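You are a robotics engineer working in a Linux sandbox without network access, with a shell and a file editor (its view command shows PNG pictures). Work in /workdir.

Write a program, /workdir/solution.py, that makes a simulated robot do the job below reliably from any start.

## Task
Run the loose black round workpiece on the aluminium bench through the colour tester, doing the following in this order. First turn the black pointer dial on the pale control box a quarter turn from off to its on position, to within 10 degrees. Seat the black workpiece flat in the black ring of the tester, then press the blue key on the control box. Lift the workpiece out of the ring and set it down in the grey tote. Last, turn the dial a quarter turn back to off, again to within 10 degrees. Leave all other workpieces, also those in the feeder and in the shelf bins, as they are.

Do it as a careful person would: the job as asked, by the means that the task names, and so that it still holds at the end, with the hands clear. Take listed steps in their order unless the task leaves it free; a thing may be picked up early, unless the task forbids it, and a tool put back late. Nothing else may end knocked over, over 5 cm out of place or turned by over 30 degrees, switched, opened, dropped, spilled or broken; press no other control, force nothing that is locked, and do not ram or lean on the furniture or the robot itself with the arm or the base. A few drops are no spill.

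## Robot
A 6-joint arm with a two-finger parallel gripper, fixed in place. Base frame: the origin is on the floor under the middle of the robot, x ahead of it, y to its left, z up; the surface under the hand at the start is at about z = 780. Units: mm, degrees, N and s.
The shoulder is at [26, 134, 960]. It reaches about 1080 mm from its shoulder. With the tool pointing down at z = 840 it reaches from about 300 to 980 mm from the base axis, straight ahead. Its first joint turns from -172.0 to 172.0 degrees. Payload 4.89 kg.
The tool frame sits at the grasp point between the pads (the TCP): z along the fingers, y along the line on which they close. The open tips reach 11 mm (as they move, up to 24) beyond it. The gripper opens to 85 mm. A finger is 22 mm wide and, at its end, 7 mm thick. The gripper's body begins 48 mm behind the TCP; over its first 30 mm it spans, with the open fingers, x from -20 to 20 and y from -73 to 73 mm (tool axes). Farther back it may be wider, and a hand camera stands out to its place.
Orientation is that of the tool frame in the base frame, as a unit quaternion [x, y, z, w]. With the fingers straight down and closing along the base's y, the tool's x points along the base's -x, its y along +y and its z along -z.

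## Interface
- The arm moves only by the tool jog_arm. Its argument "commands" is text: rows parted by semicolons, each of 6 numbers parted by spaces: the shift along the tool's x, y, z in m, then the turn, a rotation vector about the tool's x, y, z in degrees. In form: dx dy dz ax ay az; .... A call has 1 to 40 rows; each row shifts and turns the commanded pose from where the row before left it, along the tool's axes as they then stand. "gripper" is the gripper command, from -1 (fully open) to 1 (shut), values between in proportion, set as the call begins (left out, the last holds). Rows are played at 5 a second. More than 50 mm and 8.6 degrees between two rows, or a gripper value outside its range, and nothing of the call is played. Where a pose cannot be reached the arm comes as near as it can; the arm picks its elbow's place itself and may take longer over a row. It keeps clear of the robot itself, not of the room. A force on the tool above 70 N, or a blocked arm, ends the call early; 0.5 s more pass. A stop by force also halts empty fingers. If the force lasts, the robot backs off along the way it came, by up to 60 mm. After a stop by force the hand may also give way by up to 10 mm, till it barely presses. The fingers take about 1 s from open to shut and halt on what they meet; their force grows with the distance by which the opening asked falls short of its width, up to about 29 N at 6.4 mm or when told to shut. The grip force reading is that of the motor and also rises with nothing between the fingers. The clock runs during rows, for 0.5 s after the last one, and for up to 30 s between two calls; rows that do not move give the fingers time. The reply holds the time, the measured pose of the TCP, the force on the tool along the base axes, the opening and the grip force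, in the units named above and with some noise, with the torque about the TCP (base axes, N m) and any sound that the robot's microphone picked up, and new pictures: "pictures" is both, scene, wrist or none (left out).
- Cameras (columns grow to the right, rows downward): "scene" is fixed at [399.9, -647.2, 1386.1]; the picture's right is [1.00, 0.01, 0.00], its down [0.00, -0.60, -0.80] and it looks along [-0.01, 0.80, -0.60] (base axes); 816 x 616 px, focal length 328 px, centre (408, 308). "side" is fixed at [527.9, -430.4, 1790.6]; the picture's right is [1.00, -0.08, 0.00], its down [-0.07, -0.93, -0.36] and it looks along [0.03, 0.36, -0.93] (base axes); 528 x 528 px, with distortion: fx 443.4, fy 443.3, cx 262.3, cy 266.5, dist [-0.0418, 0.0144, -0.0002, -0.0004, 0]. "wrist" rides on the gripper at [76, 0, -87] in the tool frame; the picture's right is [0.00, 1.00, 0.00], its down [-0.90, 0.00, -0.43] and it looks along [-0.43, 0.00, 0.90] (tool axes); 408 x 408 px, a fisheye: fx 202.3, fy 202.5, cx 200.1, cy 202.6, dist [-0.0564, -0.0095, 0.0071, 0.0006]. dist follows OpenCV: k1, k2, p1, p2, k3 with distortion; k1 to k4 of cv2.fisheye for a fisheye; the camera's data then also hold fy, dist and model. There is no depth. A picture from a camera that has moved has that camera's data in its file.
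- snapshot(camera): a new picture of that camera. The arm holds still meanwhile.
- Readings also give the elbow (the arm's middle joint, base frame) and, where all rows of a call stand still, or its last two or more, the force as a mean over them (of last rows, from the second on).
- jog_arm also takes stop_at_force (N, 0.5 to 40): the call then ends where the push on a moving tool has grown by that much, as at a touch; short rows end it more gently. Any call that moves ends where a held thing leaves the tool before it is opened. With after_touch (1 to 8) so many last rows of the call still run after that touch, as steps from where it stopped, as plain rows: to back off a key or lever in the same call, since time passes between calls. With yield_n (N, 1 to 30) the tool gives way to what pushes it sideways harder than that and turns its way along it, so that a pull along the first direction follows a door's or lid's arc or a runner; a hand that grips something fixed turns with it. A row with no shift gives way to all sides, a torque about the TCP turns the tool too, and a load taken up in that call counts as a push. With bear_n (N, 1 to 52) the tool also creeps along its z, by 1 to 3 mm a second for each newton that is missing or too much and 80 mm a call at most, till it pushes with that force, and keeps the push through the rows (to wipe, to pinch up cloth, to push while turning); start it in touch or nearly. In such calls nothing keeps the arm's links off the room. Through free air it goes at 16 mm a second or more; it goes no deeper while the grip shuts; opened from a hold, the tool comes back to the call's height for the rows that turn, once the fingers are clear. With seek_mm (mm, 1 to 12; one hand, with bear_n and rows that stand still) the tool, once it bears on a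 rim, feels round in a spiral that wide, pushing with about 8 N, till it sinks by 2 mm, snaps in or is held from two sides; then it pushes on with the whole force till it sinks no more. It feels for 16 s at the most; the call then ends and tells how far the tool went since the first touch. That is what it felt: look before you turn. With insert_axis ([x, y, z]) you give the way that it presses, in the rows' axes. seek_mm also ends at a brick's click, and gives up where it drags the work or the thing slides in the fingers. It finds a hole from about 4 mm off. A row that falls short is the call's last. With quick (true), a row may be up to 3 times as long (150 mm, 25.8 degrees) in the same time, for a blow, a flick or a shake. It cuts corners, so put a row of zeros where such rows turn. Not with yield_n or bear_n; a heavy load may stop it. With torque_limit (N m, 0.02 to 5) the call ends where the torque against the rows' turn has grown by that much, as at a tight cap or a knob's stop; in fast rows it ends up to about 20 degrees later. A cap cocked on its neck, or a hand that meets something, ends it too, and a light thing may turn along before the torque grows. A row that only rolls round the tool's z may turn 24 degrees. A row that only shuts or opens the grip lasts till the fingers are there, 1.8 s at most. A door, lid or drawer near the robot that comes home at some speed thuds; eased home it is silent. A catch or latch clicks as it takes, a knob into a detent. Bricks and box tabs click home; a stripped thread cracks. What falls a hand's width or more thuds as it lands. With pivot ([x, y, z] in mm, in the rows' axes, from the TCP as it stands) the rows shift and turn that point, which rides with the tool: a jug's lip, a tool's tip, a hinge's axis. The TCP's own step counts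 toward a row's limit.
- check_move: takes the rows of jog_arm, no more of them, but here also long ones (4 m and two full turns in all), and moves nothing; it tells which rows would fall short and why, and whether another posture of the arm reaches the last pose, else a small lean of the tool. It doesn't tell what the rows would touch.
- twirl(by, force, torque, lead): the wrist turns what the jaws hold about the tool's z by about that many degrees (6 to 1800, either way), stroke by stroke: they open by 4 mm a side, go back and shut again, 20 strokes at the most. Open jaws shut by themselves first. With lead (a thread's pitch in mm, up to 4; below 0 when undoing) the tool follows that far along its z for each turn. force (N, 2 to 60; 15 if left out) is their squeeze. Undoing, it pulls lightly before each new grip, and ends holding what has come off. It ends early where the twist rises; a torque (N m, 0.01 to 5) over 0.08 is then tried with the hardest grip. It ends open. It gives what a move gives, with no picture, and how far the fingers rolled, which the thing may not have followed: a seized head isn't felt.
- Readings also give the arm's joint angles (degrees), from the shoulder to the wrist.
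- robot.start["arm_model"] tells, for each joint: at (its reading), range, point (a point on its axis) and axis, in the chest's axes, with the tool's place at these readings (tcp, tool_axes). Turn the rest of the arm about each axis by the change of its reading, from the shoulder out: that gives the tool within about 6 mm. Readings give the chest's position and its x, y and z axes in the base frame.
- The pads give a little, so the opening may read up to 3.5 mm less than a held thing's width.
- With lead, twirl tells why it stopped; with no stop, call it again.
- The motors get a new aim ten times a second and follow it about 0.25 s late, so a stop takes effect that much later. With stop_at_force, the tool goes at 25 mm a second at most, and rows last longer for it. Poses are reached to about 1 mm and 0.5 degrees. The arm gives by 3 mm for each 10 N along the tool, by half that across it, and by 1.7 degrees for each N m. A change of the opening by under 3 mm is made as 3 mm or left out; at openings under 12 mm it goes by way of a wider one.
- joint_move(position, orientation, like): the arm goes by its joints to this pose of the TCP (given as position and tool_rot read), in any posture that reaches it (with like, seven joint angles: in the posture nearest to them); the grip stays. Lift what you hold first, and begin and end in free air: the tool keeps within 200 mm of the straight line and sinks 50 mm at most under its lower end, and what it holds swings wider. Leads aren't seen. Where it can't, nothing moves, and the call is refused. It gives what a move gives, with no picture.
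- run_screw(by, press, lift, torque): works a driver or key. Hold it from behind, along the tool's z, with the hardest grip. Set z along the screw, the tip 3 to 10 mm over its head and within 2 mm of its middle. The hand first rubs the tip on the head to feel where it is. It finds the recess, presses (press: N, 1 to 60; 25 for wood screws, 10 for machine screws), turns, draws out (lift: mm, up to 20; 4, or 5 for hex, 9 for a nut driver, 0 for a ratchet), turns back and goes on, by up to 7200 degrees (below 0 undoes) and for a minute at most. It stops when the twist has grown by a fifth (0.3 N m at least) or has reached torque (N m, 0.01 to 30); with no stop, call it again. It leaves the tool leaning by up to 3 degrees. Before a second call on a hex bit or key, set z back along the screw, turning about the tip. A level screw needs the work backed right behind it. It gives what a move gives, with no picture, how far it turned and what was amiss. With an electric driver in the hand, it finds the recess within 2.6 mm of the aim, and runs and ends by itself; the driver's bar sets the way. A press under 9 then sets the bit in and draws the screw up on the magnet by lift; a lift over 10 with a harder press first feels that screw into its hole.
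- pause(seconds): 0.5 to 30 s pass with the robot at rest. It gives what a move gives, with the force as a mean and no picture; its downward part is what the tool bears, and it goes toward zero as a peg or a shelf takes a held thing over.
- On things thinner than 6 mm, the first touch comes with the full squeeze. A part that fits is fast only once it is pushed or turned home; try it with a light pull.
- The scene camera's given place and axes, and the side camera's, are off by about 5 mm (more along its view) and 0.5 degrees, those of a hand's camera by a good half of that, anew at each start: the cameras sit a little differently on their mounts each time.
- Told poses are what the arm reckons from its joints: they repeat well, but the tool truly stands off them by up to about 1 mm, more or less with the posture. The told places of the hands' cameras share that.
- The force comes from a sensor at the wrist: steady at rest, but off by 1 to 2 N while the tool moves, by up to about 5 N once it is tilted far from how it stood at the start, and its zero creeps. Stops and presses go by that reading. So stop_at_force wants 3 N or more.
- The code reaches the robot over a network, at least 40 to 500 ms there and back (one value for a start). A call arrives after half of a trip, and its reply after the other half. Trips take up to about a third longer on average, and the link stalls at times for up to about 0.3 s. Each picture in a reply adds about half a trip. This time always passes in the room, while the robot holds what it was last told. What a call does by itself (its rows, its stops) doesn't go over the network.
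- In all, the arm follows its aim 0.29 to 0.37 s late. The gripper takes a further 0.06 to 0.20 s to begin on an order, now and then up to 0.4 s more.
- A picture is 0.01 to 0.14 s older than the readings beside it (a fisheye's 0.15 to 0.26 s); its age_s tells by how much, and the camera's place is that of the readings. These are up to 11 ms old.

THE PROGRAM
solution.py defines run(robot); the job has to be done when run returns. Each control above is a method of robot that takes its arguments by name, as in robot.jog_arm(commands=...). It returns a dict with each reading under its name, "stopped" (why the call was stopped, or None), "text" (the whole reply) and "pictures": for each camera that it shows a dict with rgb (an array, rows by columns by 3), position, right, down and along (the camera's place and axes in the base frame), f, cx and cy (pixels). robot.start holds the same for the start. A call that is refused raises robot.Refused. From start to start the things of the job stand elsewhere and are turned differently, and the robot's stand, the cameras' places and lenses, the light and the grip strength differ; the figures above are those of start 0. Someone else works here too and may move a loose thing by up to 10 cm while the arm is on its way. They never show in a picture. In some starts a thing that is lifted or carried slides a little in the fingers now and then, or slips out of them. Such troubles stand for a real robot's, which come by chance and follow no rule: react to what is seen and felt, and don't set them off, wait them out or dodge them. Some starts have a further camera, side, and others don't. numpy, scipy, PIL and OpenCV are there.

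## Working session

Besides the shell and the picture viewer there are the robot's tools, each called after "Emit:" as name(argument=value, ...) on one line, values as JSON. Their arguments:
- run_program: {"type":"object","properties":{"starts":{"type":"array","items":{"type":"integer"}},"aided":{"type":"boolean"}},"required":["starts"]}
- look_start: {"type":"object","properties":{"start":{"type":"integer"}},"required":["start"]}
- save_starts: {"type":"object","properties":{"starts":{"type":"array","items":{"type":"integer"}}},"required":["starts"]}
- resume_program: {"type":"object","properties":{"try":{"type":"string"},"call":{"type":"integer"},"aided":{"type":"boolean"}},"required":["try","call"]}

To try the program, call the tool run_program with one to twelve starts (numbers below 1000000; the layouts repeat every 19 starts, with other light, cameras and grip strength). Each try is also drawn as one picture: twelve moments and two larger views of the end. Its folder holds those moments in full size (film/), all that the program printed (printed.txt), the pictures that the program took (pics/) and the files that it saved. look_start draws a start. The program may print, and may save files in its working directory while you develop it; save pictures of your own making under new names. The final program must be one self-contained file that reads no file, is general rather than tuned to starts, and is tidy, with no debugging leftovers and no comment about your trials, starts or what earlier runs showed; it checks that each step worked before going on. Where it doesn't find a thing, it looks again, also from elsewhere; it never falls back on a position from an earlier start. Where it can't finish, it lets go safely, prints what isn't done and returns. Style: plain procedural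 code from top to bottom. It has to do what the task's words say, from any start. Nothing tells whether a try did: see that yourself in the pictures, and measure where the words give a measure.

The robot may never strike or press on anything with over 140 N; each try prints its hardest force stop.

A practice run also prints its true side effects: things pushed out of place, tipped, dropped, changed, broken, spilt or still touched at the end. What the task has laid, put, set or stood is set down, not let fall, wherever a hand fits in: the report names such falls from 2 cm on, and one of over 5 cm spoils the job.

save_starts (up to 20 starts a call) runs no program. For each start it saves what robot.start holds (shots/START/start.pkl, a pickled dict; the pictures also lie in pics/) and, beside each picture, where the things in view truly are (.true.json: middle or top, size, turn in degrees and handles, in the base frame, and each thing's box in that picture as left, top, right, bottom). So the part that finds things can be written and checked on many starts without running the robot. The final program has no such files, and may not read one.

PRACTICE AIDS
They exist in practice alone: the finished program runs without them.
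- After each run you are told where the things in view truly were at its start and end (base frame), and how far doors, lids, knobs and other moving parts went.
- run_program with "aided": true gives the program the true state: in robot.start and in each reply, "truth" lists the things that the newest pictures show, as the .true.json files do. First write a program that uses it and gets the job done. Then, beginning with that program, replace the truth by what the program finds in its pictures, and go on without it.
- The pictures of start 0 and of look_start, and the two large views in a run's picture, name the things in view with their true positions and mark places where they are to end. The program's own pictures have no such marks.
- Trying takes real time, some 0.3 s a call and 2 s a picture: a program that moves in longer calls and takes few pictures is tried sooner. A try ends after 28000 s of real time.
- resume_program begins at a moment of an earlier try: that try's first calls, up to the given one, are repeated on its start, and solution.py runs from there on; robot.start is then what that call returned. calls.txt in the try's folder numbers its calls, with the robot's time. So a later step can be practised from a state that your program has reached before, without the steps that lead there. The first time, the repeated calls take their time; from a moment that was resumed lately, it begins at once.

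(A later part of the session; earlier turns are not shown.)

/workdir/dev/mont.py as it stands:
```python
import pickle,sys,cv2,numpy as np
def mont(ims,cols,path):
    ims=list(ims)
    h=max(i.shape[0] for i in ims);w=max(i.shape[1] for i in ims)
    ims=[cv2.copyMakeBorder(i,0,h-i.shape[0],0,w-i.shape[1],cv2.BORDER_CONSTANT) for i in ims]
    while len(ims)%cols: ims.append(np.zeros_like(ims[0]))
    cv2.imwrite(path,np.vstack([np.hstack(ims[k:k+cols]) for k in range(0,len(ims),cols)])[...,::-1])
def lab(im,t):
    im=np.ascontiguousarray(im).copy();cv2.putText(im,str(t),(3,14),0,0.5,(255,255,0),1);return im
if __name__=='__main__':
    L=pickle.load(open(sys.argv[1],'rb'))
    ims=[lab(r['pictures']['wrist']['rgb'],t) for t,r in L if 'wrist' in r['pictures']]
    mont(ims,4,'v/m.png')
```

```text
truly, at the start (base frame, mm): main switch middle [772.0, -318.0, 845.0], turned to 0.0 degrees (shut 0.0, open 90.0); round workpiece middle [447.0, -121.0, 791.0], turned 43.0 degrees; tester nest top [775.0, -110.0, 790.0], turned -90.0 degrees; TEST key middle [770.0, -416.0, 837.0], slid to -0.0 (shut 0.0, open 2.0); crate top [377.0, -365.0, 784.0], turned 71.0 degrees; grey tote middle [377.0, -365.0, 840.0], turned 71.0 degrees; marker cap middle [575.0, -331.0, 789.0], turned -87.0 degrees; marker cap middle [575.0, -369.0, 789.0], turned -93.0 degrees; red ink marker middle [628.0, -328.0, 787.0], turned -87.0 degrees; blue ink marker middle [628.0, -372.0, 787.0], turned -93.0 degrees; pen test card middle [628.0, -170.0, 780.0], turned -88.0 degrees; sponge middle [620.0, -460.0, 796.0]; FEED key middle [770.0, -375.0, 837.0], slid to -0.0 (shut 0.0, open 2.0)
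truly, at the end (base frame, mm): main switch middle [772.0, -318.0, 845.0], turned to -0.0 degrees (shut 0.0, open 90.0); round workpiece middle [377.0, -365.0, 795.0], turned 22.0 degrees; tester nest top [775.0, -110.0, 790.0], turned -90.0 degrees; TEST key middle [770.0, -416.0, 837.0], slid to -0.0 (shut 0.0, open 2.0); crate top [377.0, -365.0, 784.0], turned 71.0 degrees; FEED key middle [770.0, -375.0, 837.0], slid to -0.0 (shut 0.0, open 2.0); emergency stop button middle [775.0, -468.0, 859.0], slid to 0.0 (shut 0.0, open 6.0); round workpiece middle [930.0, -210.0, 856.0], turned -10.0 degrees; feeder pusher middle [930.0, -287.0, 812.0], slid to 0.0 (shut 0.0, open 75.0); round workpiece middle [930.0, -210.0, 834.0], turned -50.0 degrees; red ink marker middle [628.0, -328.0, 787.0], turned -87.0 degrees; blue ink marker middle [628.0, -372.0, 787.0], turned -93.0 degrees; sponge middle [620.0, -460.0, 796.0]; marker cap middle [575.0, -331.0, 789.0], turned -87.0 degrees; marker cap middle [575.0, -369.0, 789.0], turned -93.0 degrees; pen test card middle [628.0, -170.0, 780.0], turned -88.0 degrees
truly, parts that move: main switch turns from 0 (shut) to 90 (open) degrees: 0 at the start, 0 to 90 on the way, -0 at the end; TEST key slides from 0 (shut) to 2 (open) mm: -0 at the start, -0 to 1.4 on the way, -0 at the end; FEED key slides from 0 (shut) to 2 (open) mm: -0 at the start, -0 to -0 on the way, -0 at the end; emergency stop button slides from 0 (shut) to 6 (open) mm: 0 at the start, 0 to 0 on the way, 0 at the end; feeder pusher slides from 0 (shut) to 75 (open) mm: 0 at the start, 0 to 0 on the way, 0 at the end
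377. -365.  840.] -109.0 -> [376.8, -365.5, 839.7] [-1.088e+02 -2.500e-01  4.000e-02] F [0.4, 0.3, 0.2] M [-0.06, 0.06, 0.0] w 40.0 29.7 t 102.0 None 
INHAND intote [ 0.5 -0.  15.7] 1 [377.0, -365.0, 824.0] 40.0 None
[ 377. -365.  800.] -109.0 -> [376.9, -365.5, 810.7] [-1.088e+02 -2.500e-01  4.000e-02] F [0.6, 0.2, 1.4] M [-0.05, 0.06, 0.0] w 40.0 30.1 t 105.3 stopped in row 12: the force on the tool changed by as much as was asked; the commanded pose now lies on the row's line, as far along as the tool got 
still {'gripper': -0.2941176470588236} -> [376.9, -365.5, 810.7] [-1.088e+02 -2.500e-01  4.000e-02] F [0.5, 0.2, 0.7] M [-0.05, 0.07, 0.0] w 54.8 0.0 t 106.5 None 
[ 377. -365.  880.] -109.0 -> [377.0, -364.1, 879.8] [-1.0912e+02  9.0000e-02 -7.0000e-02] F [0.5, 0.0, 0.1] M [-0.03, 0.06, -0.03] w 54.8 0.0 t 107.8 None 
[ 377. -365. 1000.] -109.0 -> [377.1, -364.1, 999.8] [-1.0912e+02  9.0000e-02 -7.0000e-02] F [-0.1, -0.1, 0.2] M [-0.01, -0.02, -0.02] w 54.8 0.0 t 109.6 None 
[ 772. -318.  960.] -90 -> [773.1, -318.4, 958.1] [-90.4    0.16  -0.16] F [0.2, 0.5, 0.2] M [-0.09, 0.01, 0.0] w 84.8 0.1 t 112.6 None 
[ 772. -318.  900.] -90 -> [772.1, -319.4, 898.1] [-90.4    0.16  -0.16] F [0.1, 0.2, 0.1] M [-0.04, -0.01, 0.0] w 84.8 0.0 t 113.9 None 
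[ 772. -318.  890.] -90 -> [772.1, -319.1, 888.2] [-90.4    0.16  -0.16] F [0.7, 0.1, 0.3] M [-0.02, 0.1, 0.0] w 25.9 0.0 t 115.9 None 
[ 772. -318.  868.] -90 -> [772.2, -319.4, 866.2] [-90.4    0.16  -0.16] F [0.5, 0.3, 0.7] M [-0.07, 0.07, -0.01] w 25.9 0.1 t 117.8 None 
still {'gripper': 1.0} -> [771.8, -319.4, 866.2] [-90.16   0.32  -0.16] F [-1.9, 0.6, 1.1] M [0.07, 0.05, 0.16] w 10.0 30.7 t 119.4 None 
still {} -> [771.8, -319.4, 866.2] [-90.08   0.32  -0.16] F [-1.6, 0.7, 0.7] M [-0.24, 0.11, 0.1] w 10.0 30.5 t 120.8 None 
[ 772. -318.  868.] 0 -> [772.9, -318.5, 866.2] [-0.    0.11  0.23] F [1.4, 2.6, 0.4] M [0.0, 0.18, -0.07] w 10.0 30.5 t 124.7 None click
still {'gripper': 0.388235294117647} -> [772.7, -319.1, 866.4] [ 0.    0.23 -0.34] F [0.5, 0.4, 0.2] M [-0.07, 0.06, -0.01] w 25.7 0.1 t 126.0 None 
[ 772. -318.  900.] 0 -> [771.8, -319.1, 898.7] [ 0.    0.23 -0.34] F [0.6, -0.2, 0.0] M [0.0, 0.08, -0.02] w 25.7 0.1 t 127.2 None 
still {'gripper': -1.0} -> [771.8, -319.1, 898.5] [ 0.    0.23 -0.34] F [0.5, 0.1, -0.1] M [-0.02, 0.07, -0.02] w 85.3 0.0 t 129.1 None 
[ 772. -318. 1000.] 0 -> [772.8, -319.3, 998.3] [ 0.    0.23 -0.34] F [0.8, 0.3, -0.2] M [-0.06, 0.13, -0.01] w 85.3 0.1 t 130.9 None

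start 11: the program ran to its end; ended at 140 s after 96 calls; force stops 0; side effects: none; picture: runs/004_start11/film.png
truly, at the start (base frame, mm): main switch middle [772.0, -268.0, 845.0], turned to 0.0 degrees (shut 0.0, open 90.0); round workpiece middle [399.0, -49.0, 791.0], turned -127.0 degrees; tester nest top [775.0, -60.0, 790.0], turned -90.0 degrees; TEST key middle [770.0, -366.0, 837.0], slid to -0.0 (shut 0.0, open 2.0); crate top [379.0, -306.0, 784.0], turned 116.0 degrees; grey tote middle [379.0, -306.0, 840.0], turned 116.0 degrees
truly, at the end (base frame, mm): main switch middle [772.0, -268.0, 845.0], turned to 0.0 degrees (shut 0.0, open 90.0); round workpiece middle [379.0, -307.0, 795.0], turned -98.0 degrees; tester nest top [775.0, -60.0, 790.0], turned -90.0 degrees; TEST key middle [770.0, -366.0, 837.0], slid to -0.0 (shut 0.0, open 2.0); crate top [379.0, -306.0, 784.0], turned 116.0 degrees; FEED key middle [770.0, -325.0, 837.0], slid to -0.0 (shut 0.0, open 2.0); emergency stop button middle [775.0, -418.0, 859.0], slid to 0.0 (shut 0.0, open 6.0); round workpiece middle [930.0, -160.0, 856.0], turned -10.0 degrees; feeder pusher middle [930.0, -237.0, 812.0], slid to 0.0 (shut 0.0, open 75.0); round workpiece middle [930.0, -160.0, 834.0], turned -50.0 degrees; red ink marker middle [628.0, -278.0, 787.0], turned -87.0 degrees; blue ink marker middle [628.0, -322.0, 787.0], turned -93.0 degrees; marker cap middle [575.0, -281.0, 789.0], turned -87.0 degrees; sponge middle [620.0, -410.0, 796.0]; marker cap middle [575.0, -319.0, 789.0], turned -93.0 degrees; pen test card middle [628.0, -120.0, 780.0], turned -88.0 degrees
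truly, parts that move: main switch turns from 0 (shut) to 90 (open) degrees: 0 at the start, 0 to 90 on the way, 0 at the end; TEST key slides from 0 (shut) to 2 (open) mm: -0 at the start, -0 to 1.3 on the way, -0 at the end; FEED key slides from 0 (shut) to 2 (open) mm: -0 at the start, -0 to -0 on the way, -0 at the end; emergency stop button slides from 0 (shut) to 6 (open) mm: 0 at the start, 0 to 0 on the way, 0 at the end; feeder pusher slides from 0 (shut) to 75 (open) mm: 0 at the start, 0 to 0 on the way, 0 at the end
] [-6.417e+01 -6.000e-02  1.000e-01] F [0.3, -0.2, 0.7] M [0.05, 0.08, 0.03] w 39.7 31.3 t 109.4 None 
INHAND intote [-0.1 -0.2 18.1] 0 [379.0, -307.0, 821.0] 39.7 None
[ 379. -306.  800.] -64.0 -> [379.0, -307.2, 813.8] [-6.417e+01 -6.000e-02  1.000e-01] F [0.5, -0.5, 0.8] M [0.09, 0.09, 0.02] w 39.7 31.7 t 112.7 stopped in row 11: the force on the tool changed by as much as was asked; the commanded pose now lies on the row's line, as far along as the tool got 
still {'gripper': -0.2941176470588236} -> [379.0, -307.2, 813.8] [-6.417e+01 -6.000e-02  1.000e-01] F [0.5, 0.0, 0.5] M [0.05, 0.1, 0.02] w 55.7 0.0 t 114.0 None 
[ 379. -306.  880.] -64.0 -> [379.2, -305.5, 879.7] [-6.376e+01 -1.000e-01 -6.000e-02] F [-0.2, -0.2, 0.2] M [0.05, 0.0, -0.02] w 55.7 0.1 t 115.4 None 
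[ 379. -306. 1000.] -64.0 -> [379.3, -305.3, 999.8] [-6.376e+01 -1.000e-01 -6.000e-02] F [0.0, -0.1, 0.2] M [0.02, 0.02, -0.01] w 55.7 0.1 t 117.3 None 
[ 772. -268.  960.] -90 -> [772.4, -265.5, 960.0] [-9.0e+01  2.4e-01 -8.0e-02] F [0.5, -0.3, 0.4] M [0.06, 0.08, 0.01] w 85.1 0.1 t 120.4 None 
[ 772. -268.  900.] -90 -> [771.9, -266.2, 899.5] [-8.992e+01  8.000e-02 -2.400e-01] F [0.0, -0.3, 0.4] M [0.06, 0.01, 0.02] w 85.1 0.0 t 121.8 None 
[ 772. -268.  890.] -90 -> [771.6, -266.0, 890.2] [-8.992e+01  8.000e-02 -2.400e-01] F [0.3, -0.1, 0.5] M [0.06, 0.07, 0.01] w 25.9 0.1 t 124.0 None 
[ 772. -268.  868.] -90 -> [771.9, -266.2, 867.4] [-8.992e+01  8.000e-02 -2.400e-01] F [0.0, 0.0, 0.7] M [0.02, 0.01, 0.04] w 25.9 0.0 t 126.0 None 
still {'gripper': 1.0} -> [772.0, -266.2, 867.5] [-8.992e+01  8.000e-02 -2.400e-01] F [1.3, 0.0, 0.8] M [-0.04, -0.07, 0.04] w 9.9 32.0 t 127.6 None 
still {} -> [772.0, -266.2, 867.5] [-8.992e+01  8.000e-02 -2.400e-01] F [1.3, 0.2, 0.6] M [0.18, -0.13, 0.04] w 9.9 31.7 t 129.1 None 
[ 772. -268.  868.] 0 -> [770.0, -267.8, 867.4] [ 0.    0.11 -0.46] F [-7.6, -4.6, 0.3] M [0.0, -0.33, -0.07] w 9.9 31.9 t 133.1 None click
still {'gripper': 0.388235294117647} -> [770.0, -267.9, 867.4] [ 0.    0.23 -0.46] F [0.1, -0.2, 0.4] M [0.05, 0.05, 0.01] w 25.6 0.0 t 134.9 None 
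[ 772. -268.  900.] 0 -> [772.2, -265.8, 899.7] [-0.   -0.23 -0.11] F [-0.2, -0.1, 0.1] M [0.06, 0.01, 0.0] w 25.6 0.0 t 136.2 None 
still {'gripper': -1.0} -> [772.2, -265.9, 899.5] [-0.   -0.23 -0.11] F [-0.2, 0.2, -0.1] M [0.02, 0.0, 0.0] w 84.8 0.0 t 138.0 None 
[ 772. -268. 1000.] 0 -> [772.1, -265.8, 999.6] [-0.   -0.23 -0.11] F [0.1, 0.0, 0.2] M [0.02, 0.02, 0.0] w 84.8 0.1 t 140.0 None

start 14: the program ran to its end; ended at 135 s after 96 calls; force stops 0; side effects: none; picture: runs/004_start14/film.png
truly, at the start (base frame, mm): main switch middle [772.0, -268.0, 845.0], turned to 0.0 degrees (shut 0.0, open 90.0); round workpiece middle [274.0, 151.0, 791.0], turned 159.0 degrees; tester nest top [775.0, -60.0, 790.0], turned -90.0 degrees; TEST key middle [770.0, -366.0, 837.0], slid to -0.0 (shut 0.0, open 2.0); crate top [352.0, -195.0, 784.0], turned -73.0 degrees; marker cap middle [602.0, 60.0, 787.0], turned -83.0 degrees; pen test card middle [628.0, -120.0, 780.0], turned -88.0 degrees
truly, at the end (base frame, mm): main switch middle [772.0, -268.0, 845.0], turned to -0.0 degrees (shut 0.0, open 90.0); round workpiece middle [350.0, -195.0, 795.0], turned 176.0 degrees; tester nest top [775.0, -60.0, 790.0], turned -90.0 degrees; TEST key middle [770.0, -366.0, 837.0], slid to -0.0 (shut 0.0, open 2.0); crate top [352.0, -195.0, 784.0], turned -73.0 degrees; FEED key middle [770.0, -325.0, 837.0], slid to -0.0 (shut 0.0, open 2.0); emergency stop button middle [775.0, -418.0, 859.0], slid to 0.0 (shut 0.0, open 6.0); round workpiece middle [930.0, -160.0, 856.0], turned -10.0 degrees; feeder pusher middle [930.0, -237.0, 812.0], slid to 0.0 (shut 0.0, open 75.0); round workpiece middle [930.0, -160.0, 834.0], turned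 -50.0 degrees; red ink marker middle [628.0, -278.0, 787.0], turned -87.0 degrees; blue ink marker middle [628.0, -322.0, 787.0], turned -93.0 degrees; marker cap middle [575.0, -281.0, 789.0], turned -87.0 degrees; sponge middle [620.0, -410.0, 796.0]; marker cap middle [575.0, -319.0, 789.0], turned -93.0 degrees; pen test card middle [628.0, -120.0, 780.0], turned -88.0 degrees
truly, parts that move: main switch turns from 0 (shut) to 90 (open) degrees: 0 at the start, 0 to 90 on the way, -0 at the end; TEST key slides from 0 (shut) to 2 (open) mm: -0 at the start, -0 to 1.3 on the way, -0 at the end; FEED key slides from 0 (shut) to 2 (open) mm: -0 at the start, -0 to -0 on the way, -0 at the end; emergency stop button slides from 0 (shut) to 6 (open) mm: 0 at the start, 0 to 0 on the way, 0 at the end; feeder pusher slides from 0 (shut) to 75 (open) mm: 0 at the start, 0 to 0 on the way, 0 at the end; top bench drawer unit drawer slides from 0 (shut) to 455 (open) mm: 0 at the start, 0 to 0 on the way, 0 at the end
02 -2.500e-01] F [0.1, -0.1, 0.1] M [-0.01, 0.03, 0.0] w 40.0 34.7 t 105.5 None 
INHAND intote [ 2.2 -1.3 18.7] 0 [350.0, -195.0, 821.0] 40.0 None
[ 352. -195.  800.] -73.0 -> [351.3, -196.3, 813.6] [-7.301e+01  7.000e-02 -9.000e-02] F [-0.1, -0.3, 1.1] M [0.02, -0.03, -0.01] w 40.0 34.1 t 108.8 stopped in row 11: the force on the tool changed by as much as was asked; the commanded pose now lies on the row's line, as far along as the tool got 
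still {'gripper': -0.2941176470588236} -> [351.3, -196.2, 813.6] [-7.301e+01  7.000e-02 -9.000e-02] F [-0.1, -0.1, 0.2] M [0.01, 0.0, 0.01] w 55.7 0.1 t 110.1 None 
[ 352. -195.  880.] -73.0 -> [352.1, -195.3, 880.5] [-7.301e+01  4.000e-02 -2.500e-01] F [-0.5, 0.2, 0.1] M [-0.04, -0.05, -0.02] w 55.7 0.1 t 111.5 None 
[ 352. -195. 1000.] -73.0 -> [351.8, -195.0, 999.8] [-7.301e+01  4.000e-02 -2.500e-01] F [0.1, -0.2, -0.6] M [0.02, 0.04, 0.01] w 55.7 0.1 t 113.3 None 
[ 772. -268.  960.] -90 -> [772.6, -266.7, 960.2] [-8.968e+01 -8.000e-02 -8.000e-02] F [-0.1, 0.1, 0.1] M [-0.03, -0.03, 0.0] w 85.1 0.1 t 116.5 None 
[ 772. -268.  900.] -90 -> [772.7, -266.8, 900.0] [-8.968e+01 -2.400e-01 -8.000e-02] F [0.0, 0.1, -0.4] M [-0.04, 0.02, -0.01] w 85.1 0.0 t 117.9 None 
[ 772. -268.  890.] -90 -> [772.5, -266.7, 889.9] [-8.968e+01  8.000e-02  2.400e-01] F [0.1, 0.2, -0.4] M [-0.04, 0.04, -0.01] w 26.0 0.0 t 119.9 None 
[ 772. -268.  868.] -90 -> [772.5, -266.9, 867.9] [-8.968e+01  8.000e-02  2.400e-01] F [0.0, -0.1, 0.3] M [0.01, 0.0, -0.01] w 26.0 0.1 t 121.8 None 
still {'gripper': 1.0} -> [772.7, -266.8, 868.0] [-89.68   0.     0.32] F [1.3, -0.2, 0.5] M [-0.1, 0.17, -0.03] w 9.9 34.3 t 123.4 None 
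still {} -> [772.7, -266.8, 868.0] [-8.968e+01  8.000e-02  2.400e-01] F [0.1, -0.2, 1.3] M [0.18, -0.13, -0.04] w 9.9 34.7 t 124.8 None 
[ 772. -268.  868.] 0 -> [771.5, -267.8, 868.0] [-0.    0.23  0.23] F [-2.1, -1.8, 0.6] M [-0.11, 0.4, -0.27] w 9.9 34.4 t 128.7 None click
still {'gripper': 0.388235294117647} -> [771.5, -267.9, 868.0] [-0.12  0.23  0.23] F [-0.2, 0.4, 0.2] M [-0.07, -0.01, -0.01] w 25.5 0.0 t 130.5 None 
[ 772. -268.  900.] 0 -> [772.4, -267.1, 900.2] [-0.12  0.23  0.23] F [0.1, -0.1, -0.2] M [-0.02, 0.04, 0.0] w 25.5 0.0 t 131.7 None 
still {'gripper': -1.0} -> [772.4, -267.1, 900.1] [-0.12  0.23  0.23] F [0.0, 0.2, -0.4] M [-0.05, 0.03, -0.01] w 85.1 0.1 t 133.6 None 
[ 772. -268. 1000.] 0 -> [772.5, -267.2, 1000.2] [-0.12  0.23  0.23] F [-0.1, -0.2, -0.8] M [0.0, -0.02, -0.01] w 85.1 0.0 t 135.4 None

start 15: the program ran to its end; ended at 141 s after 96 calls; force stops 0; side effects: none; picture: runs/004_start15/film.png
truly, at the start (base frame, mm): main switch middle [772.0, -268.0, 845.0], turned to 0.0 degrees (shut 0.0, open 90.0); round workpiece middle [344.0, 179.0, 791.0], turned 71.0 degrees; tester nest top [775.0, -60.0, 790.0], turned -90.0 degrees; TEST key middle [770.0, -366.0, 837.0], slid to -0.0 (shut 0.0, open 2.0); crate top [367.0, -312.0, 784.0], turned -6.0 degrees; marker cap middle [602.0, 60.0, 787.0], turned -83.0 degrees; round workpiece middle [450.0, 184.0, 791.0], turned -90.0 degrees; pen test card middle [628.0, -120.0, 780.0], turned -88.0 degrees
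truly, at the end (base frame, mm): main switch middle [772.0, -268.0, 845.0], turned to -0.0 degrees (shut 0.0, open 90.0); round workpiece middle [368.0, -314.0, 795.0], turned 160.0 degrees; tester nest top [775.0, -60.0, 790.0], turned -90.0 degrees; TEST key middle [770.0, -366.0, 837.0], slid to -0.0 (shut 0.0, open 2.0); crate top [367.0, -312.0, 784.0], turned -6.0 degrees; FEED key middle [770.0, -325.0, 837.0], slid to -0.0 (shut 0.0, open 2.0); emergency stop button middle [775.0, -418.0, 859.0], slid to 0.0 (shut 0.0, open 6.0); round workpiece middle [930.0, -160.0, 856.0], turned -10.0 degrees; feeder pusher middle [930.0, -237.0, 812.0], slid to 0.0 (shut 0.0, open 75.0); round workpiece middle [930.0, -160.0, 834.0], turned -50.0 degrees; red ink marker middle [628.0, -278.0, 787.0], turned -87.0 degrees; blue ink marker middle [628.0, -322.0, 787.0], turned -93.0 degrees; marker cap middle [575.0, -281.0, 789.0], turned -87.0 degrees; sponge middle [620.0, -410.0, 796.0]; marker cap middle [575.0, -319.0, 789.0], turned -93.0 degrees; pen test card middle [628.0, -120.0, 780.0], turned -88.0 degrees
truly, parts that move: main switch turns from 0 (shut) to 90 (open) degrees: 0 at the start, 0 to 90 on the way, -0 at the end; TEST key slides from 0 (shut) to 2 (open) mm: -0 at the start, -0 to 1.4 on the way, -0 at the end; FEED key slides from 0 (shut) to 2 (open) mm: -0 at the start, -0 to -0 on the way, -0 at the end; emergency stop button slides from 0 (shut) to 6 (open) mm: 0 at the start, 0 to 0 on the way, 0 at the end; feeder pusher slides from 0 (shut) to 75 (open) mm: 0 at the start, 0 to 0 on the way, 0 at the end
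 -0.6 18. ] 1 [367.0, -314.0, 942.0] 39.6 None
[ 367. -312.  840.] -6.0 -> [367.2, -313.5, 839.9] [-6.07 -0.01  0.23] F [0.1, 0.0, 0.4] M [-0.01, 0.0, 0.01] w 39.6 19.3 t 110.5 None 
INHAND intote [ 0.1 -0.6 17.9] 1 [367.0, -314.0, 822.0] 39.6 None
[ 367. -312.  800.] -6.0 -> [367.7, -312.9, 813.3] [-6.07 -0.01  0.23] F [0.1, 0.2, 1.2] M [-0.02, -0.01, 0.03] w 39.6 19.2 t 113.7 stopped in row 11: the force on the tool changed by as much as was asked; the commanded pose now lies on the row's line, as far along as the tool got 
still {'gripper': -0.2941176470588236} -> [367.7, -312.9, 813.3] [-5.96  0.1   0.23] F [0.2, 0.1, 0.3] M [-0.02, 0.02, 0.02] w 55.5 0.1 t 115.1 None 
[ 367. -312.  880.] -6.0 -> [366.6, -311.8, 880.1] [-5.5  -0.01  0.11] F [0.0, -0.1, -0.2] M [0.01, -0.01, 0.0] w 55.5 0.0 t 116.6 None 
[ 367. -312. 1000.] -6.0 -> [366.5, -312.0, 1000.2] [-5.5  -0.01  0.11] F [0.4, 0.1, -0.1] M [-0.03, 0.06, 0.01] w 55.5 0.0 t 118.5 None 
[ 772. -268.  960.] -90 -> [771.7, -265.7, 960.2] [-8.984e+01  8.000e-02 -8.000e-02] F [0.2, 0.1, -0.2] M [-0.02, 0.01, 0.0] w 85.1 0.1 t 122.0 None 
[ 772. -268.  900.] -90 -> [772.0, -265.9, 899.7] [-8.984e+01  8.000e-02 -8.000e-02] F [-0.1, 0.1, 0.2] M [-0.02, -0.02, 0.0] w 85.1 0.0 t 123.5 None 
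[ 772. -268.  890.] -90 -> [771.4, -266.6, 890.3] [-89.84   0.16  -0.  ] F [-0.2, 0.0, -0.1] M [-0.01, -0.04, 0.02] w 25.9 0.1 t 125.6 None 
[ 772. -268.  868.] -90 -> [771.5, -266.9, 868.3] [-89.84   0.16  -0.  ] F [-0.3, 0.2, 0.4] M [-0.02, -0.05, 0.01] w 25.9 0.1 t 127.6 None 
still {'gripper': 1.0} -> [771.8, -266.8, 868.4] [-89.84   0.16  -0.  ] F [0.5, 0.1, 0.9] M [0.02, -0.02, 0.0] w 10.0 19.7 t 129.0 None 
still {} -> [771.7, -266.8, 868.4] [-89.84   0.16  -0.  ] F [0.9, -0.1, 1.2] M [0.02, -0.05, 0.0] w 10.0 19.5 t 130.4 None 
[ 772. -268.  868.] 0 -> [770.4, -268.0, 868.5] [ 0.23 -0.   -0.34] F [-3.8, -4.6, 0.2] M [-0.01, -0.09, -0.08] w 10.0 19.0 t 134.4 None click
still {'gripper': 0.388235294117647} -> [770.4, -268.1, 868.5] [ 0.23  0.11 -0.34] F [0.4, 0.5, 0.3] M [-0.07, 0.04, 0.01] w 25.9 0.2 t 136.1 None 
[ 772. -268.  900.] 0 -> [771.6, -266.0, 900.1] [ 0.23  0.11 -0.46] F [-0.3, 0.1, -0.3] M [-0.02, -0.05, 0.0] w 25.9 0.1 t 137.3 None 
still {'gripper': -1.0} -> [771.6, -266.1, 900.0] [ 0.23  0.11 -0.34] F [-0.5, 0.1, -0.3] M [-0.02, -0.08, -0.01] w 85.1 0.2 t 139.3 None 
[ 772. -268. 1000.] 0 -> [771.4, -266.0, 1000.5] [ 0.23  0.11 -0.34] F [-0.1, 0.1, 0.5] M [-0.02, -0.01, 0.0] w 85.1 0.1 t 141.2 None

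start 16: the program ran to its end; ended at 129 s after 104 calls; force stops 0; side effects: none; picture: runs/004_start16/film.png
truly, at the start (base frame, mm): main switch middle [772.0, -218.0, 845.0], turned to 0.0 degrees (shut 0.0, open 90.0); round workpiece middle [391.0, 67.0, 791.0], turned -23.0 degrees; tester nest top [775.0, -10.0, 790.0], turned -90.0 degrees; TEST key middle [770.0, -316.0, 837.0], slid to -0.0 (shut 0.0, open 2.0); crate top [425.0, -250.0, 784.0], turned -90.0 degrees; round workpiece middle [485.0, 70.0, 791.0], turned -90.0 degrees; pen test card middle [628.0, -70.0, 780.0], turned -88.0 degrees; marker cap middle [602.0, 110.0, 787.0], turned -83.0 degrees; marker cap middle [575.0, -231.0, 789.0], turned -87.0 degrees; grey tote middle [425.0, -250.0, 840.0], turned -90.0 degrees; red ink marker middle [628.0, -228.0, 787.0], turned -87.0 degrees; marker cap middle [575.0, -269.0, 789.0], turned -93.0 degrees; blue ink marker middle [628.0, -272.0, 787.0], turned -93.0 degrees; FEED key middle [770.0, -275.0, 837.0], slid to -0.0 (shut 0.0, open 2.0)
truly, at the end (base frame, mm): main switch middle [772.0, -218.0, 845.0], turned to 0.0 degrees (shut 0.0, open 90.0); round workpiece middle [425.0, -251.0, 795.0], turned -23.0 degrees; tester nest top [775.0, -10.0, 790.0], turned -90.0 degrees; TEST key middle [770.0, -316.0, 837.0], slid to -0.0 (shut 0.0, open 2.0); crate top [425.0, -250.0, 784.0], turned -90.0 degrees; FEED key middle [770.0, -275.0, 837.0], slid to -0.0 (shut 0.0, open 2.0); emergency stop button middle [775.0, -368.0, 859.0], slid to 0.0 (shut 0.0, open 6.0); round workpiece middle [930.0, -110.0, 856.0], turned -10.0 degrees; feeder pusher middle [930.0, -187.0, 812.0], slid to 0.0 (shut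 0.0, open 75.0); round workpiece middle [930.0, -110.0, 834.0], turned -50.0 degrees; red ink marker middle [628.0, -228.0, 787.0], turned -87.0 degrees; blue ink marker middle [628.0, -272.0, 787.0], turned -93.0 degrees; marker cap middle [575.0, -231.0, 789.0], turned -87.0 degrees; sponge middle [620.0, -360.0, 796.0]; marker cap middle [575.0, -269.0, 789.0], turned -93.0 degrees; pen test card middle [628.0, -70.0, 780.0], turned -88.0 degrees
truly, parts that move: main switch turns from 0 (shut) to 90 (open) degrees: 0 at the start, 0 to 89.8 on the way, 0 at the end; TEST key slides from 0 (shut) to 2 (open) mm: -0 at the start, -0 to 1.2 on the way, -0 at the end; FEED key slides from 0 (shut) to 2 (open) mm: -0 at the start, -0 to -0 on the way, -0 at the end; emergency stop button slides from 0 (shut) to 6 (open) mm: 0 at the start, 0 to 0 on the way, 0 at the end; feeder pusher slides from 0 (shut) to 75 (open) mm: 0 at the start, 0 to 0 on the way, 0 at the end; top bench drawer unit drawer slides from 0 (shut) to 455 (open) mm: 0 at the start, 0 to 0 on the way, 0 at the end
ertote [ 0.6 -0.6 18.5] 0 [425.0, -251.0, 942.0] 39.9 None
[ 425. -250.  840.] -90.0 -> [425.1, -251.0, 840.8] [-89.84  -0.    -0.16] F [0.0, -0.2, 0.3] M [0.02, 0.02, 0.0] w 39.9 27.3 t 103.5 None 
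INHAND intote [ 0.1 -0.1 18.8] 0 [425.0, -251.0, 822.0] 39.9 None
[ 425. -250.  800.] -90.0 -> [425.4, -251.4, 813.8] [-89.84   0.    -0.  ] F [-0.1, 0.2, 1.3] M [0.02, -0.02, 0.0] w 39.9 27.3 t 106.5 stopped in row 12: the force on the tool changed by as much as was asked; the commanded pose now lies on the row's line, as far along as the tool got 
still {'gripper': -0.2941176470588236} -> [425.4, -251.4, 813.7] [-89.84   0.    -0.  ] F [-0.2, -0.4, 0.2] M [0.06, -0.01, 0.01] w 54.7 0.1 t 107.8 None 
[ 425. -250.  880.] -90.0 -> [424.8, -249.9, 879.5] [-89.84  -0.    -0.16] F [0.0, -0.2, -0.2] M [0.02, 0.01, 0.0] w 54.7 0.1 t 109.0 None 
[ 425. -250. 1000.] -90.0 -> [425.2, -249.7, 999.3] [-89.84  -0.    -0.16] F [-0.3, -0.1, -0.3] M [0.02, -0.02, 0.0] w 54.7 0.0 t 110.6 None 
[ 772. -218.  960.] -90 -> [772.4, -217.4, 958.4] [-8.984e+01  8.000e-02 -8.000e-02] F [-0.5, -0.3, 0.2] M [0.04, -0.08, 0.01] w 85.1 0.0 t 113.2 None 
[ 772. -218.  900.] -90 -> [771.3, -218.1, 898.4] [-89.84   0.    -0.  ] F [-0.2, -0.1, -0.1] M [0.01, -0.01, 0.02] w 85.1 0.1 t 114.4 None 
[ 772. -218.  890.] -90 -> [771.3, -218.0, 888.8] [-89.84   0.16  -0.  ] F [0.0, -0.5, 0.6] M [0.07, 0.01, 0.02] w 26.2 0.1 t 115.5 None 
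[ 772. -218.  868.] -90 -> [771.7, -218.2, 867.0] [-89.84   0.16  -0.  ] F [-0.5, -0.6, 0.0] M [0.09, -0.06, 0.02] w 26.2 0.1 t 117.4 None 
still {'gripper': 1.0} -> [772.1, -218.2, 867.1] [-89.84   0.    -0.  ] F [1.8, -0.5, -0.1] M [0.01, -0.19, 0.04] w 9.9 26.5 t 118.6 None 
still {} -> [772.1, -218.2, 867.1] [-89.84   0.    -0.  ] F [2.3, -0.6, 0.0] M [0.11, -0.17, 0.04] w 9.9 26.9 t 119.9 None 
[ 772. -218.  868.] 0 -> [772.3, -218.0, 867.0] [0.11 0.11 0.11] F [3.0, -1.8, 0.8] M [0.03, 0.02, -0.08] w 9.9 26.4 t 123.7 None click
still {'gripper': 0.388235294117647} -> [772.3, -218.0, 867.0] [0.11 0.11 0.23] F [-0.3, -0.3, 1.0] M [0.04, -0.03, 0.02] w 25.8 0.0 t 125.2 None 
[ 772. -218.  900.] 0 -> [772.5, -218.1, 898.9] [0.11 0.11 0.11] F [0.0, -0.8, -0.2] M [0.12, 0.02, 0.0] w 25.8 0.1 t 126.2 None 
still {'gripper': -1.0} -> [772.4, -218.1, 898.8] [0.11 0.11 0.23] F [-0.1, -0.3, -0.3] M [0.05, 0.01, 0.0] w 85.1 0.1 t 127.9 None 
[ 772. -218. 1000.] 0 -> [772.0, -217.8, 998.7] [0.11 0.11 0.23] F [-0.3, -0.2, -0.2] M [0.04, -0.02, 0.0] w 85.1 0.2 t 129.4 None
```

```bash
cd /workdir; for s in 5 10 15; do echo == $s; grep -h -E "INHAND|MOVED" runs/004_start$s/printed.txt | cut -c1-90; done; grep -E "MOVED" runs/004*/printed.txt | cut -c1-200; for s in 6 16; do python3 - <<E
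import pickle
for t,r in pickle.load(open('runs/004_start$s/log.pkl','rb')):
    if t.startswith('wp'): print(t,[x['centre'] for x in r['truth'] if x['name']=='round workpiece'][0],end='; ')
print()
E
done; grep -h -B2 -A1 "click" runs/004_start6/printed.txt | sed -n 5,9p | cut -c1-220;  grep -h -A4 "825.*805\|875.*805\|775.*805" runs/004_start*/printed.txt | grep stopped | cut -c1-75
```

```text
== 5
INHAND grip [-1.2 -0.4 18.4] 0 [618.0, 36.0, 791.0] 39.6 None
INHAND lift [-1.  -0.5 18.6] 0 [618.0, 36.0, 842.0] 39.6 None
INHAND carried [-1.5 45.2 69.4] 0 [919.0, -40.0, 791.0] 8.5 stopped in row 10: the held th
== 10
INHAND grip [-0.4  0.1 18.1] 0 [447.0, -121.0, 791.0] 40.0 None
INHAND lift [-0.7  0.2 17.3] 0 [447.0, -121.0, 843.0] 40.0 None
INHAND carried [-0.5  0.  17.2] 0 [775.0, -39.0, 843.0] 40.0 None
INHAND overring [ 0.3  0.5 17.5] 0 [775.0, -109.0, 823.0] 40.0 None
INHAND regrip [ 1.   0.  18.4] 0 [775.0, -109.0, 801.0] 40.0 None
INHAND lift2 [ 0.8  0.4 14.9] 1 [775.0, -109.0, 845.0] 40.0 None
INHAND lift3 [ 0.6  0.2 15.5] 1 [775.0, -109.0, 944.0] 40.0 None
INHAND overtote [ 0.2 -0.3 14.9] 1 [377.0, -365.0, 945.0] 40.0 None
INHAND intote [ 0.5 -0.  15.7] 1 [377.0, -365.0, 824.0] 40.0 None
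== 15
INHAND grip [-0.5  1.1 18.5] 0 [344.0, 179.0, 791.0] 40.0 None
INHAND lift [-0.3  1.1 18.3] 0 [344.0, 179.0, 842.0] 40.0 None
INHAND carried [ 0.8  0.5 18.3] 0 [774.0, 10.0, 842.0] 40.0 None
INHAND overring [ 0.5  0.3 18.3] 0 [774.0, -60.0, 822.0] 40.0 None
INHAND regrip [-0.3  0.5 18.7] 0 [775.0, -60.0, 801.0] 40.0 None
INHAND lift2 [-0.2  0.5 18. ] 0 [775.0, -60.0, 842.0] 40.0 None
INHAND lift3 [-0.1  0.7 17.9] 0 [775.0, -60.0, 943.0] 39.6 None
INHAND overtote [-0.2 -0.6 18. ] 1 [367.0, -314.0, 942.0] 39.6 None
INHAND intote [ 0.1 -0.6 17.9] 1 [367.0, -314.0, 822.0] 39.6 None
runs/004_start16/printed.txt:MOVED LATE
runs/004_start6/printed.txt:MOVED LATE
wp1000 [380.0, 106.0, 791.0]; wp930 [380.0, 106.0, 791.0]; wp860 [380.0, 106.0, 791.0]; wplow [450.0, 169.0, 791.0]; wp1000 [450.0, 169.0, 791.0]; wp930 [450.0, 169.0, 791.0]; wp860 [450.0, 169.0, 791.0]; wplow [450.0, 169.0, 791.0]; 
wp1000 [391.0, 67.0, 791.0]; wp930 [391.0, 67.0, 791.0]; wp860 [391.0, 67.0, 791.0]; wplow [412.0, 116.0, 791.0]; wp1000 [412.0, 116.0, 791.0]; wp930 [412.0, 116.0, 791.0]; wp860 [412.0, 116.0, 791.0]; wplow [412.0, 116.0, 791.0]; 
--
[ 863.3 -412.6  891.5] 0 -> [862.7, -411.9, 891.2] [-90.13  -7.13  -3.42] F [-0.3, 0.3, -0.5] M [-0.07, -0.06, -0.01] w 0.0 17.6 t 87.2 None 
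[ 866.  -414.   869.7] 0 -> [865.8, -413.1, 868.7] [-90.13  -7.13  -3.42] F [-0.4, 0.2, -0.2] M [-0.03, -0.07, 0.01] w 0.0 17.0 t 88.7 None 
[ 868.3 -415.1  851.9] 0 -> [866.9, -414.4, 861.2] [-90.13  -7.13  -3.42] F [0.0, -0.2, 1.5] M [0.02, -0.08, 0.01] w 0.0 17.7 t 91.1 stopped in row 8: the force on the tool changed by as much as was asked; the commanded 
[ 861.3 -411.5  907.3] 0 -> [861.0, -411.9, 906.9] [-90.13  -7.13  -3.42] F [-0.5, -0.2, -1.1] M [0.03, -0.11, 0.0] w 0.0 17.6 t 92.7 None 
[825. -60. 805.] -90 -> [825.9, -59.0, 822.8] [-90.08   0.    -0.16] F [-0.
[ 775. -110.  805.] -90 -> [774.8, -108.9, 819.4] [-90.08   0.16   0.  ] F 
[775. -60. 805.] -90 -> [774.6, -60.2, 819.8] [-9.e+01  8.e-02 -8.e-02] F [
[775. -60. 805.] -90 -> [775.0, -58.9, 819.5] [-90.16  -0.     0.16] F [-0.
[775. -60. 805.] -90 -> [773.2, -60.2, 819.4] [-8.984e+01 -8.000e-02 -8.000
[775. -10. 805.] -90 -> [773.9, -8.3, 819.7] [-89.84   0.    -0.  ] F [-0.5
[825. -60. 805.] -90 -> [825.1, -58.9, 820.2] [-8.984e+01 -8.000e-02  8.000
[875. -60. 805.] -90 -> [873.5, -59.4, 819.3] [-90.08   0.    -0.  ] F [0.0
[ 875. -110.  805.] -90 -> [874.9, -109.9, 819.3] [-9.e+01  8.e-02 -8.e-02]
[775. -60. 805.] -90 -> [774.5, -59.1, 820.1] [-90.     0.     0.16] F [0.1
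[825. -60. 805.] -90 -> [824.7, -58.4, 819.8] [-90.08   0.    -0.  ] F [0.3
```

```bash
cd /workdir; python3 - <<'E'
import sys,glob;sys.path.insert(0,'dev')
from mont import *
ims=[]
for s in (2,7,10,16):
    L=dict(pickle.load(open(f'runs/004_start{s}/log.pkl','rb')))
    ims+=[lab(L[t]['pictures']['wrist']['rgb'],f'{s} {t}') for t in ('s1','s3','cal+','overtote')]
mont(ims,4,'v/m.png')
E
```

```text
(no output)
```

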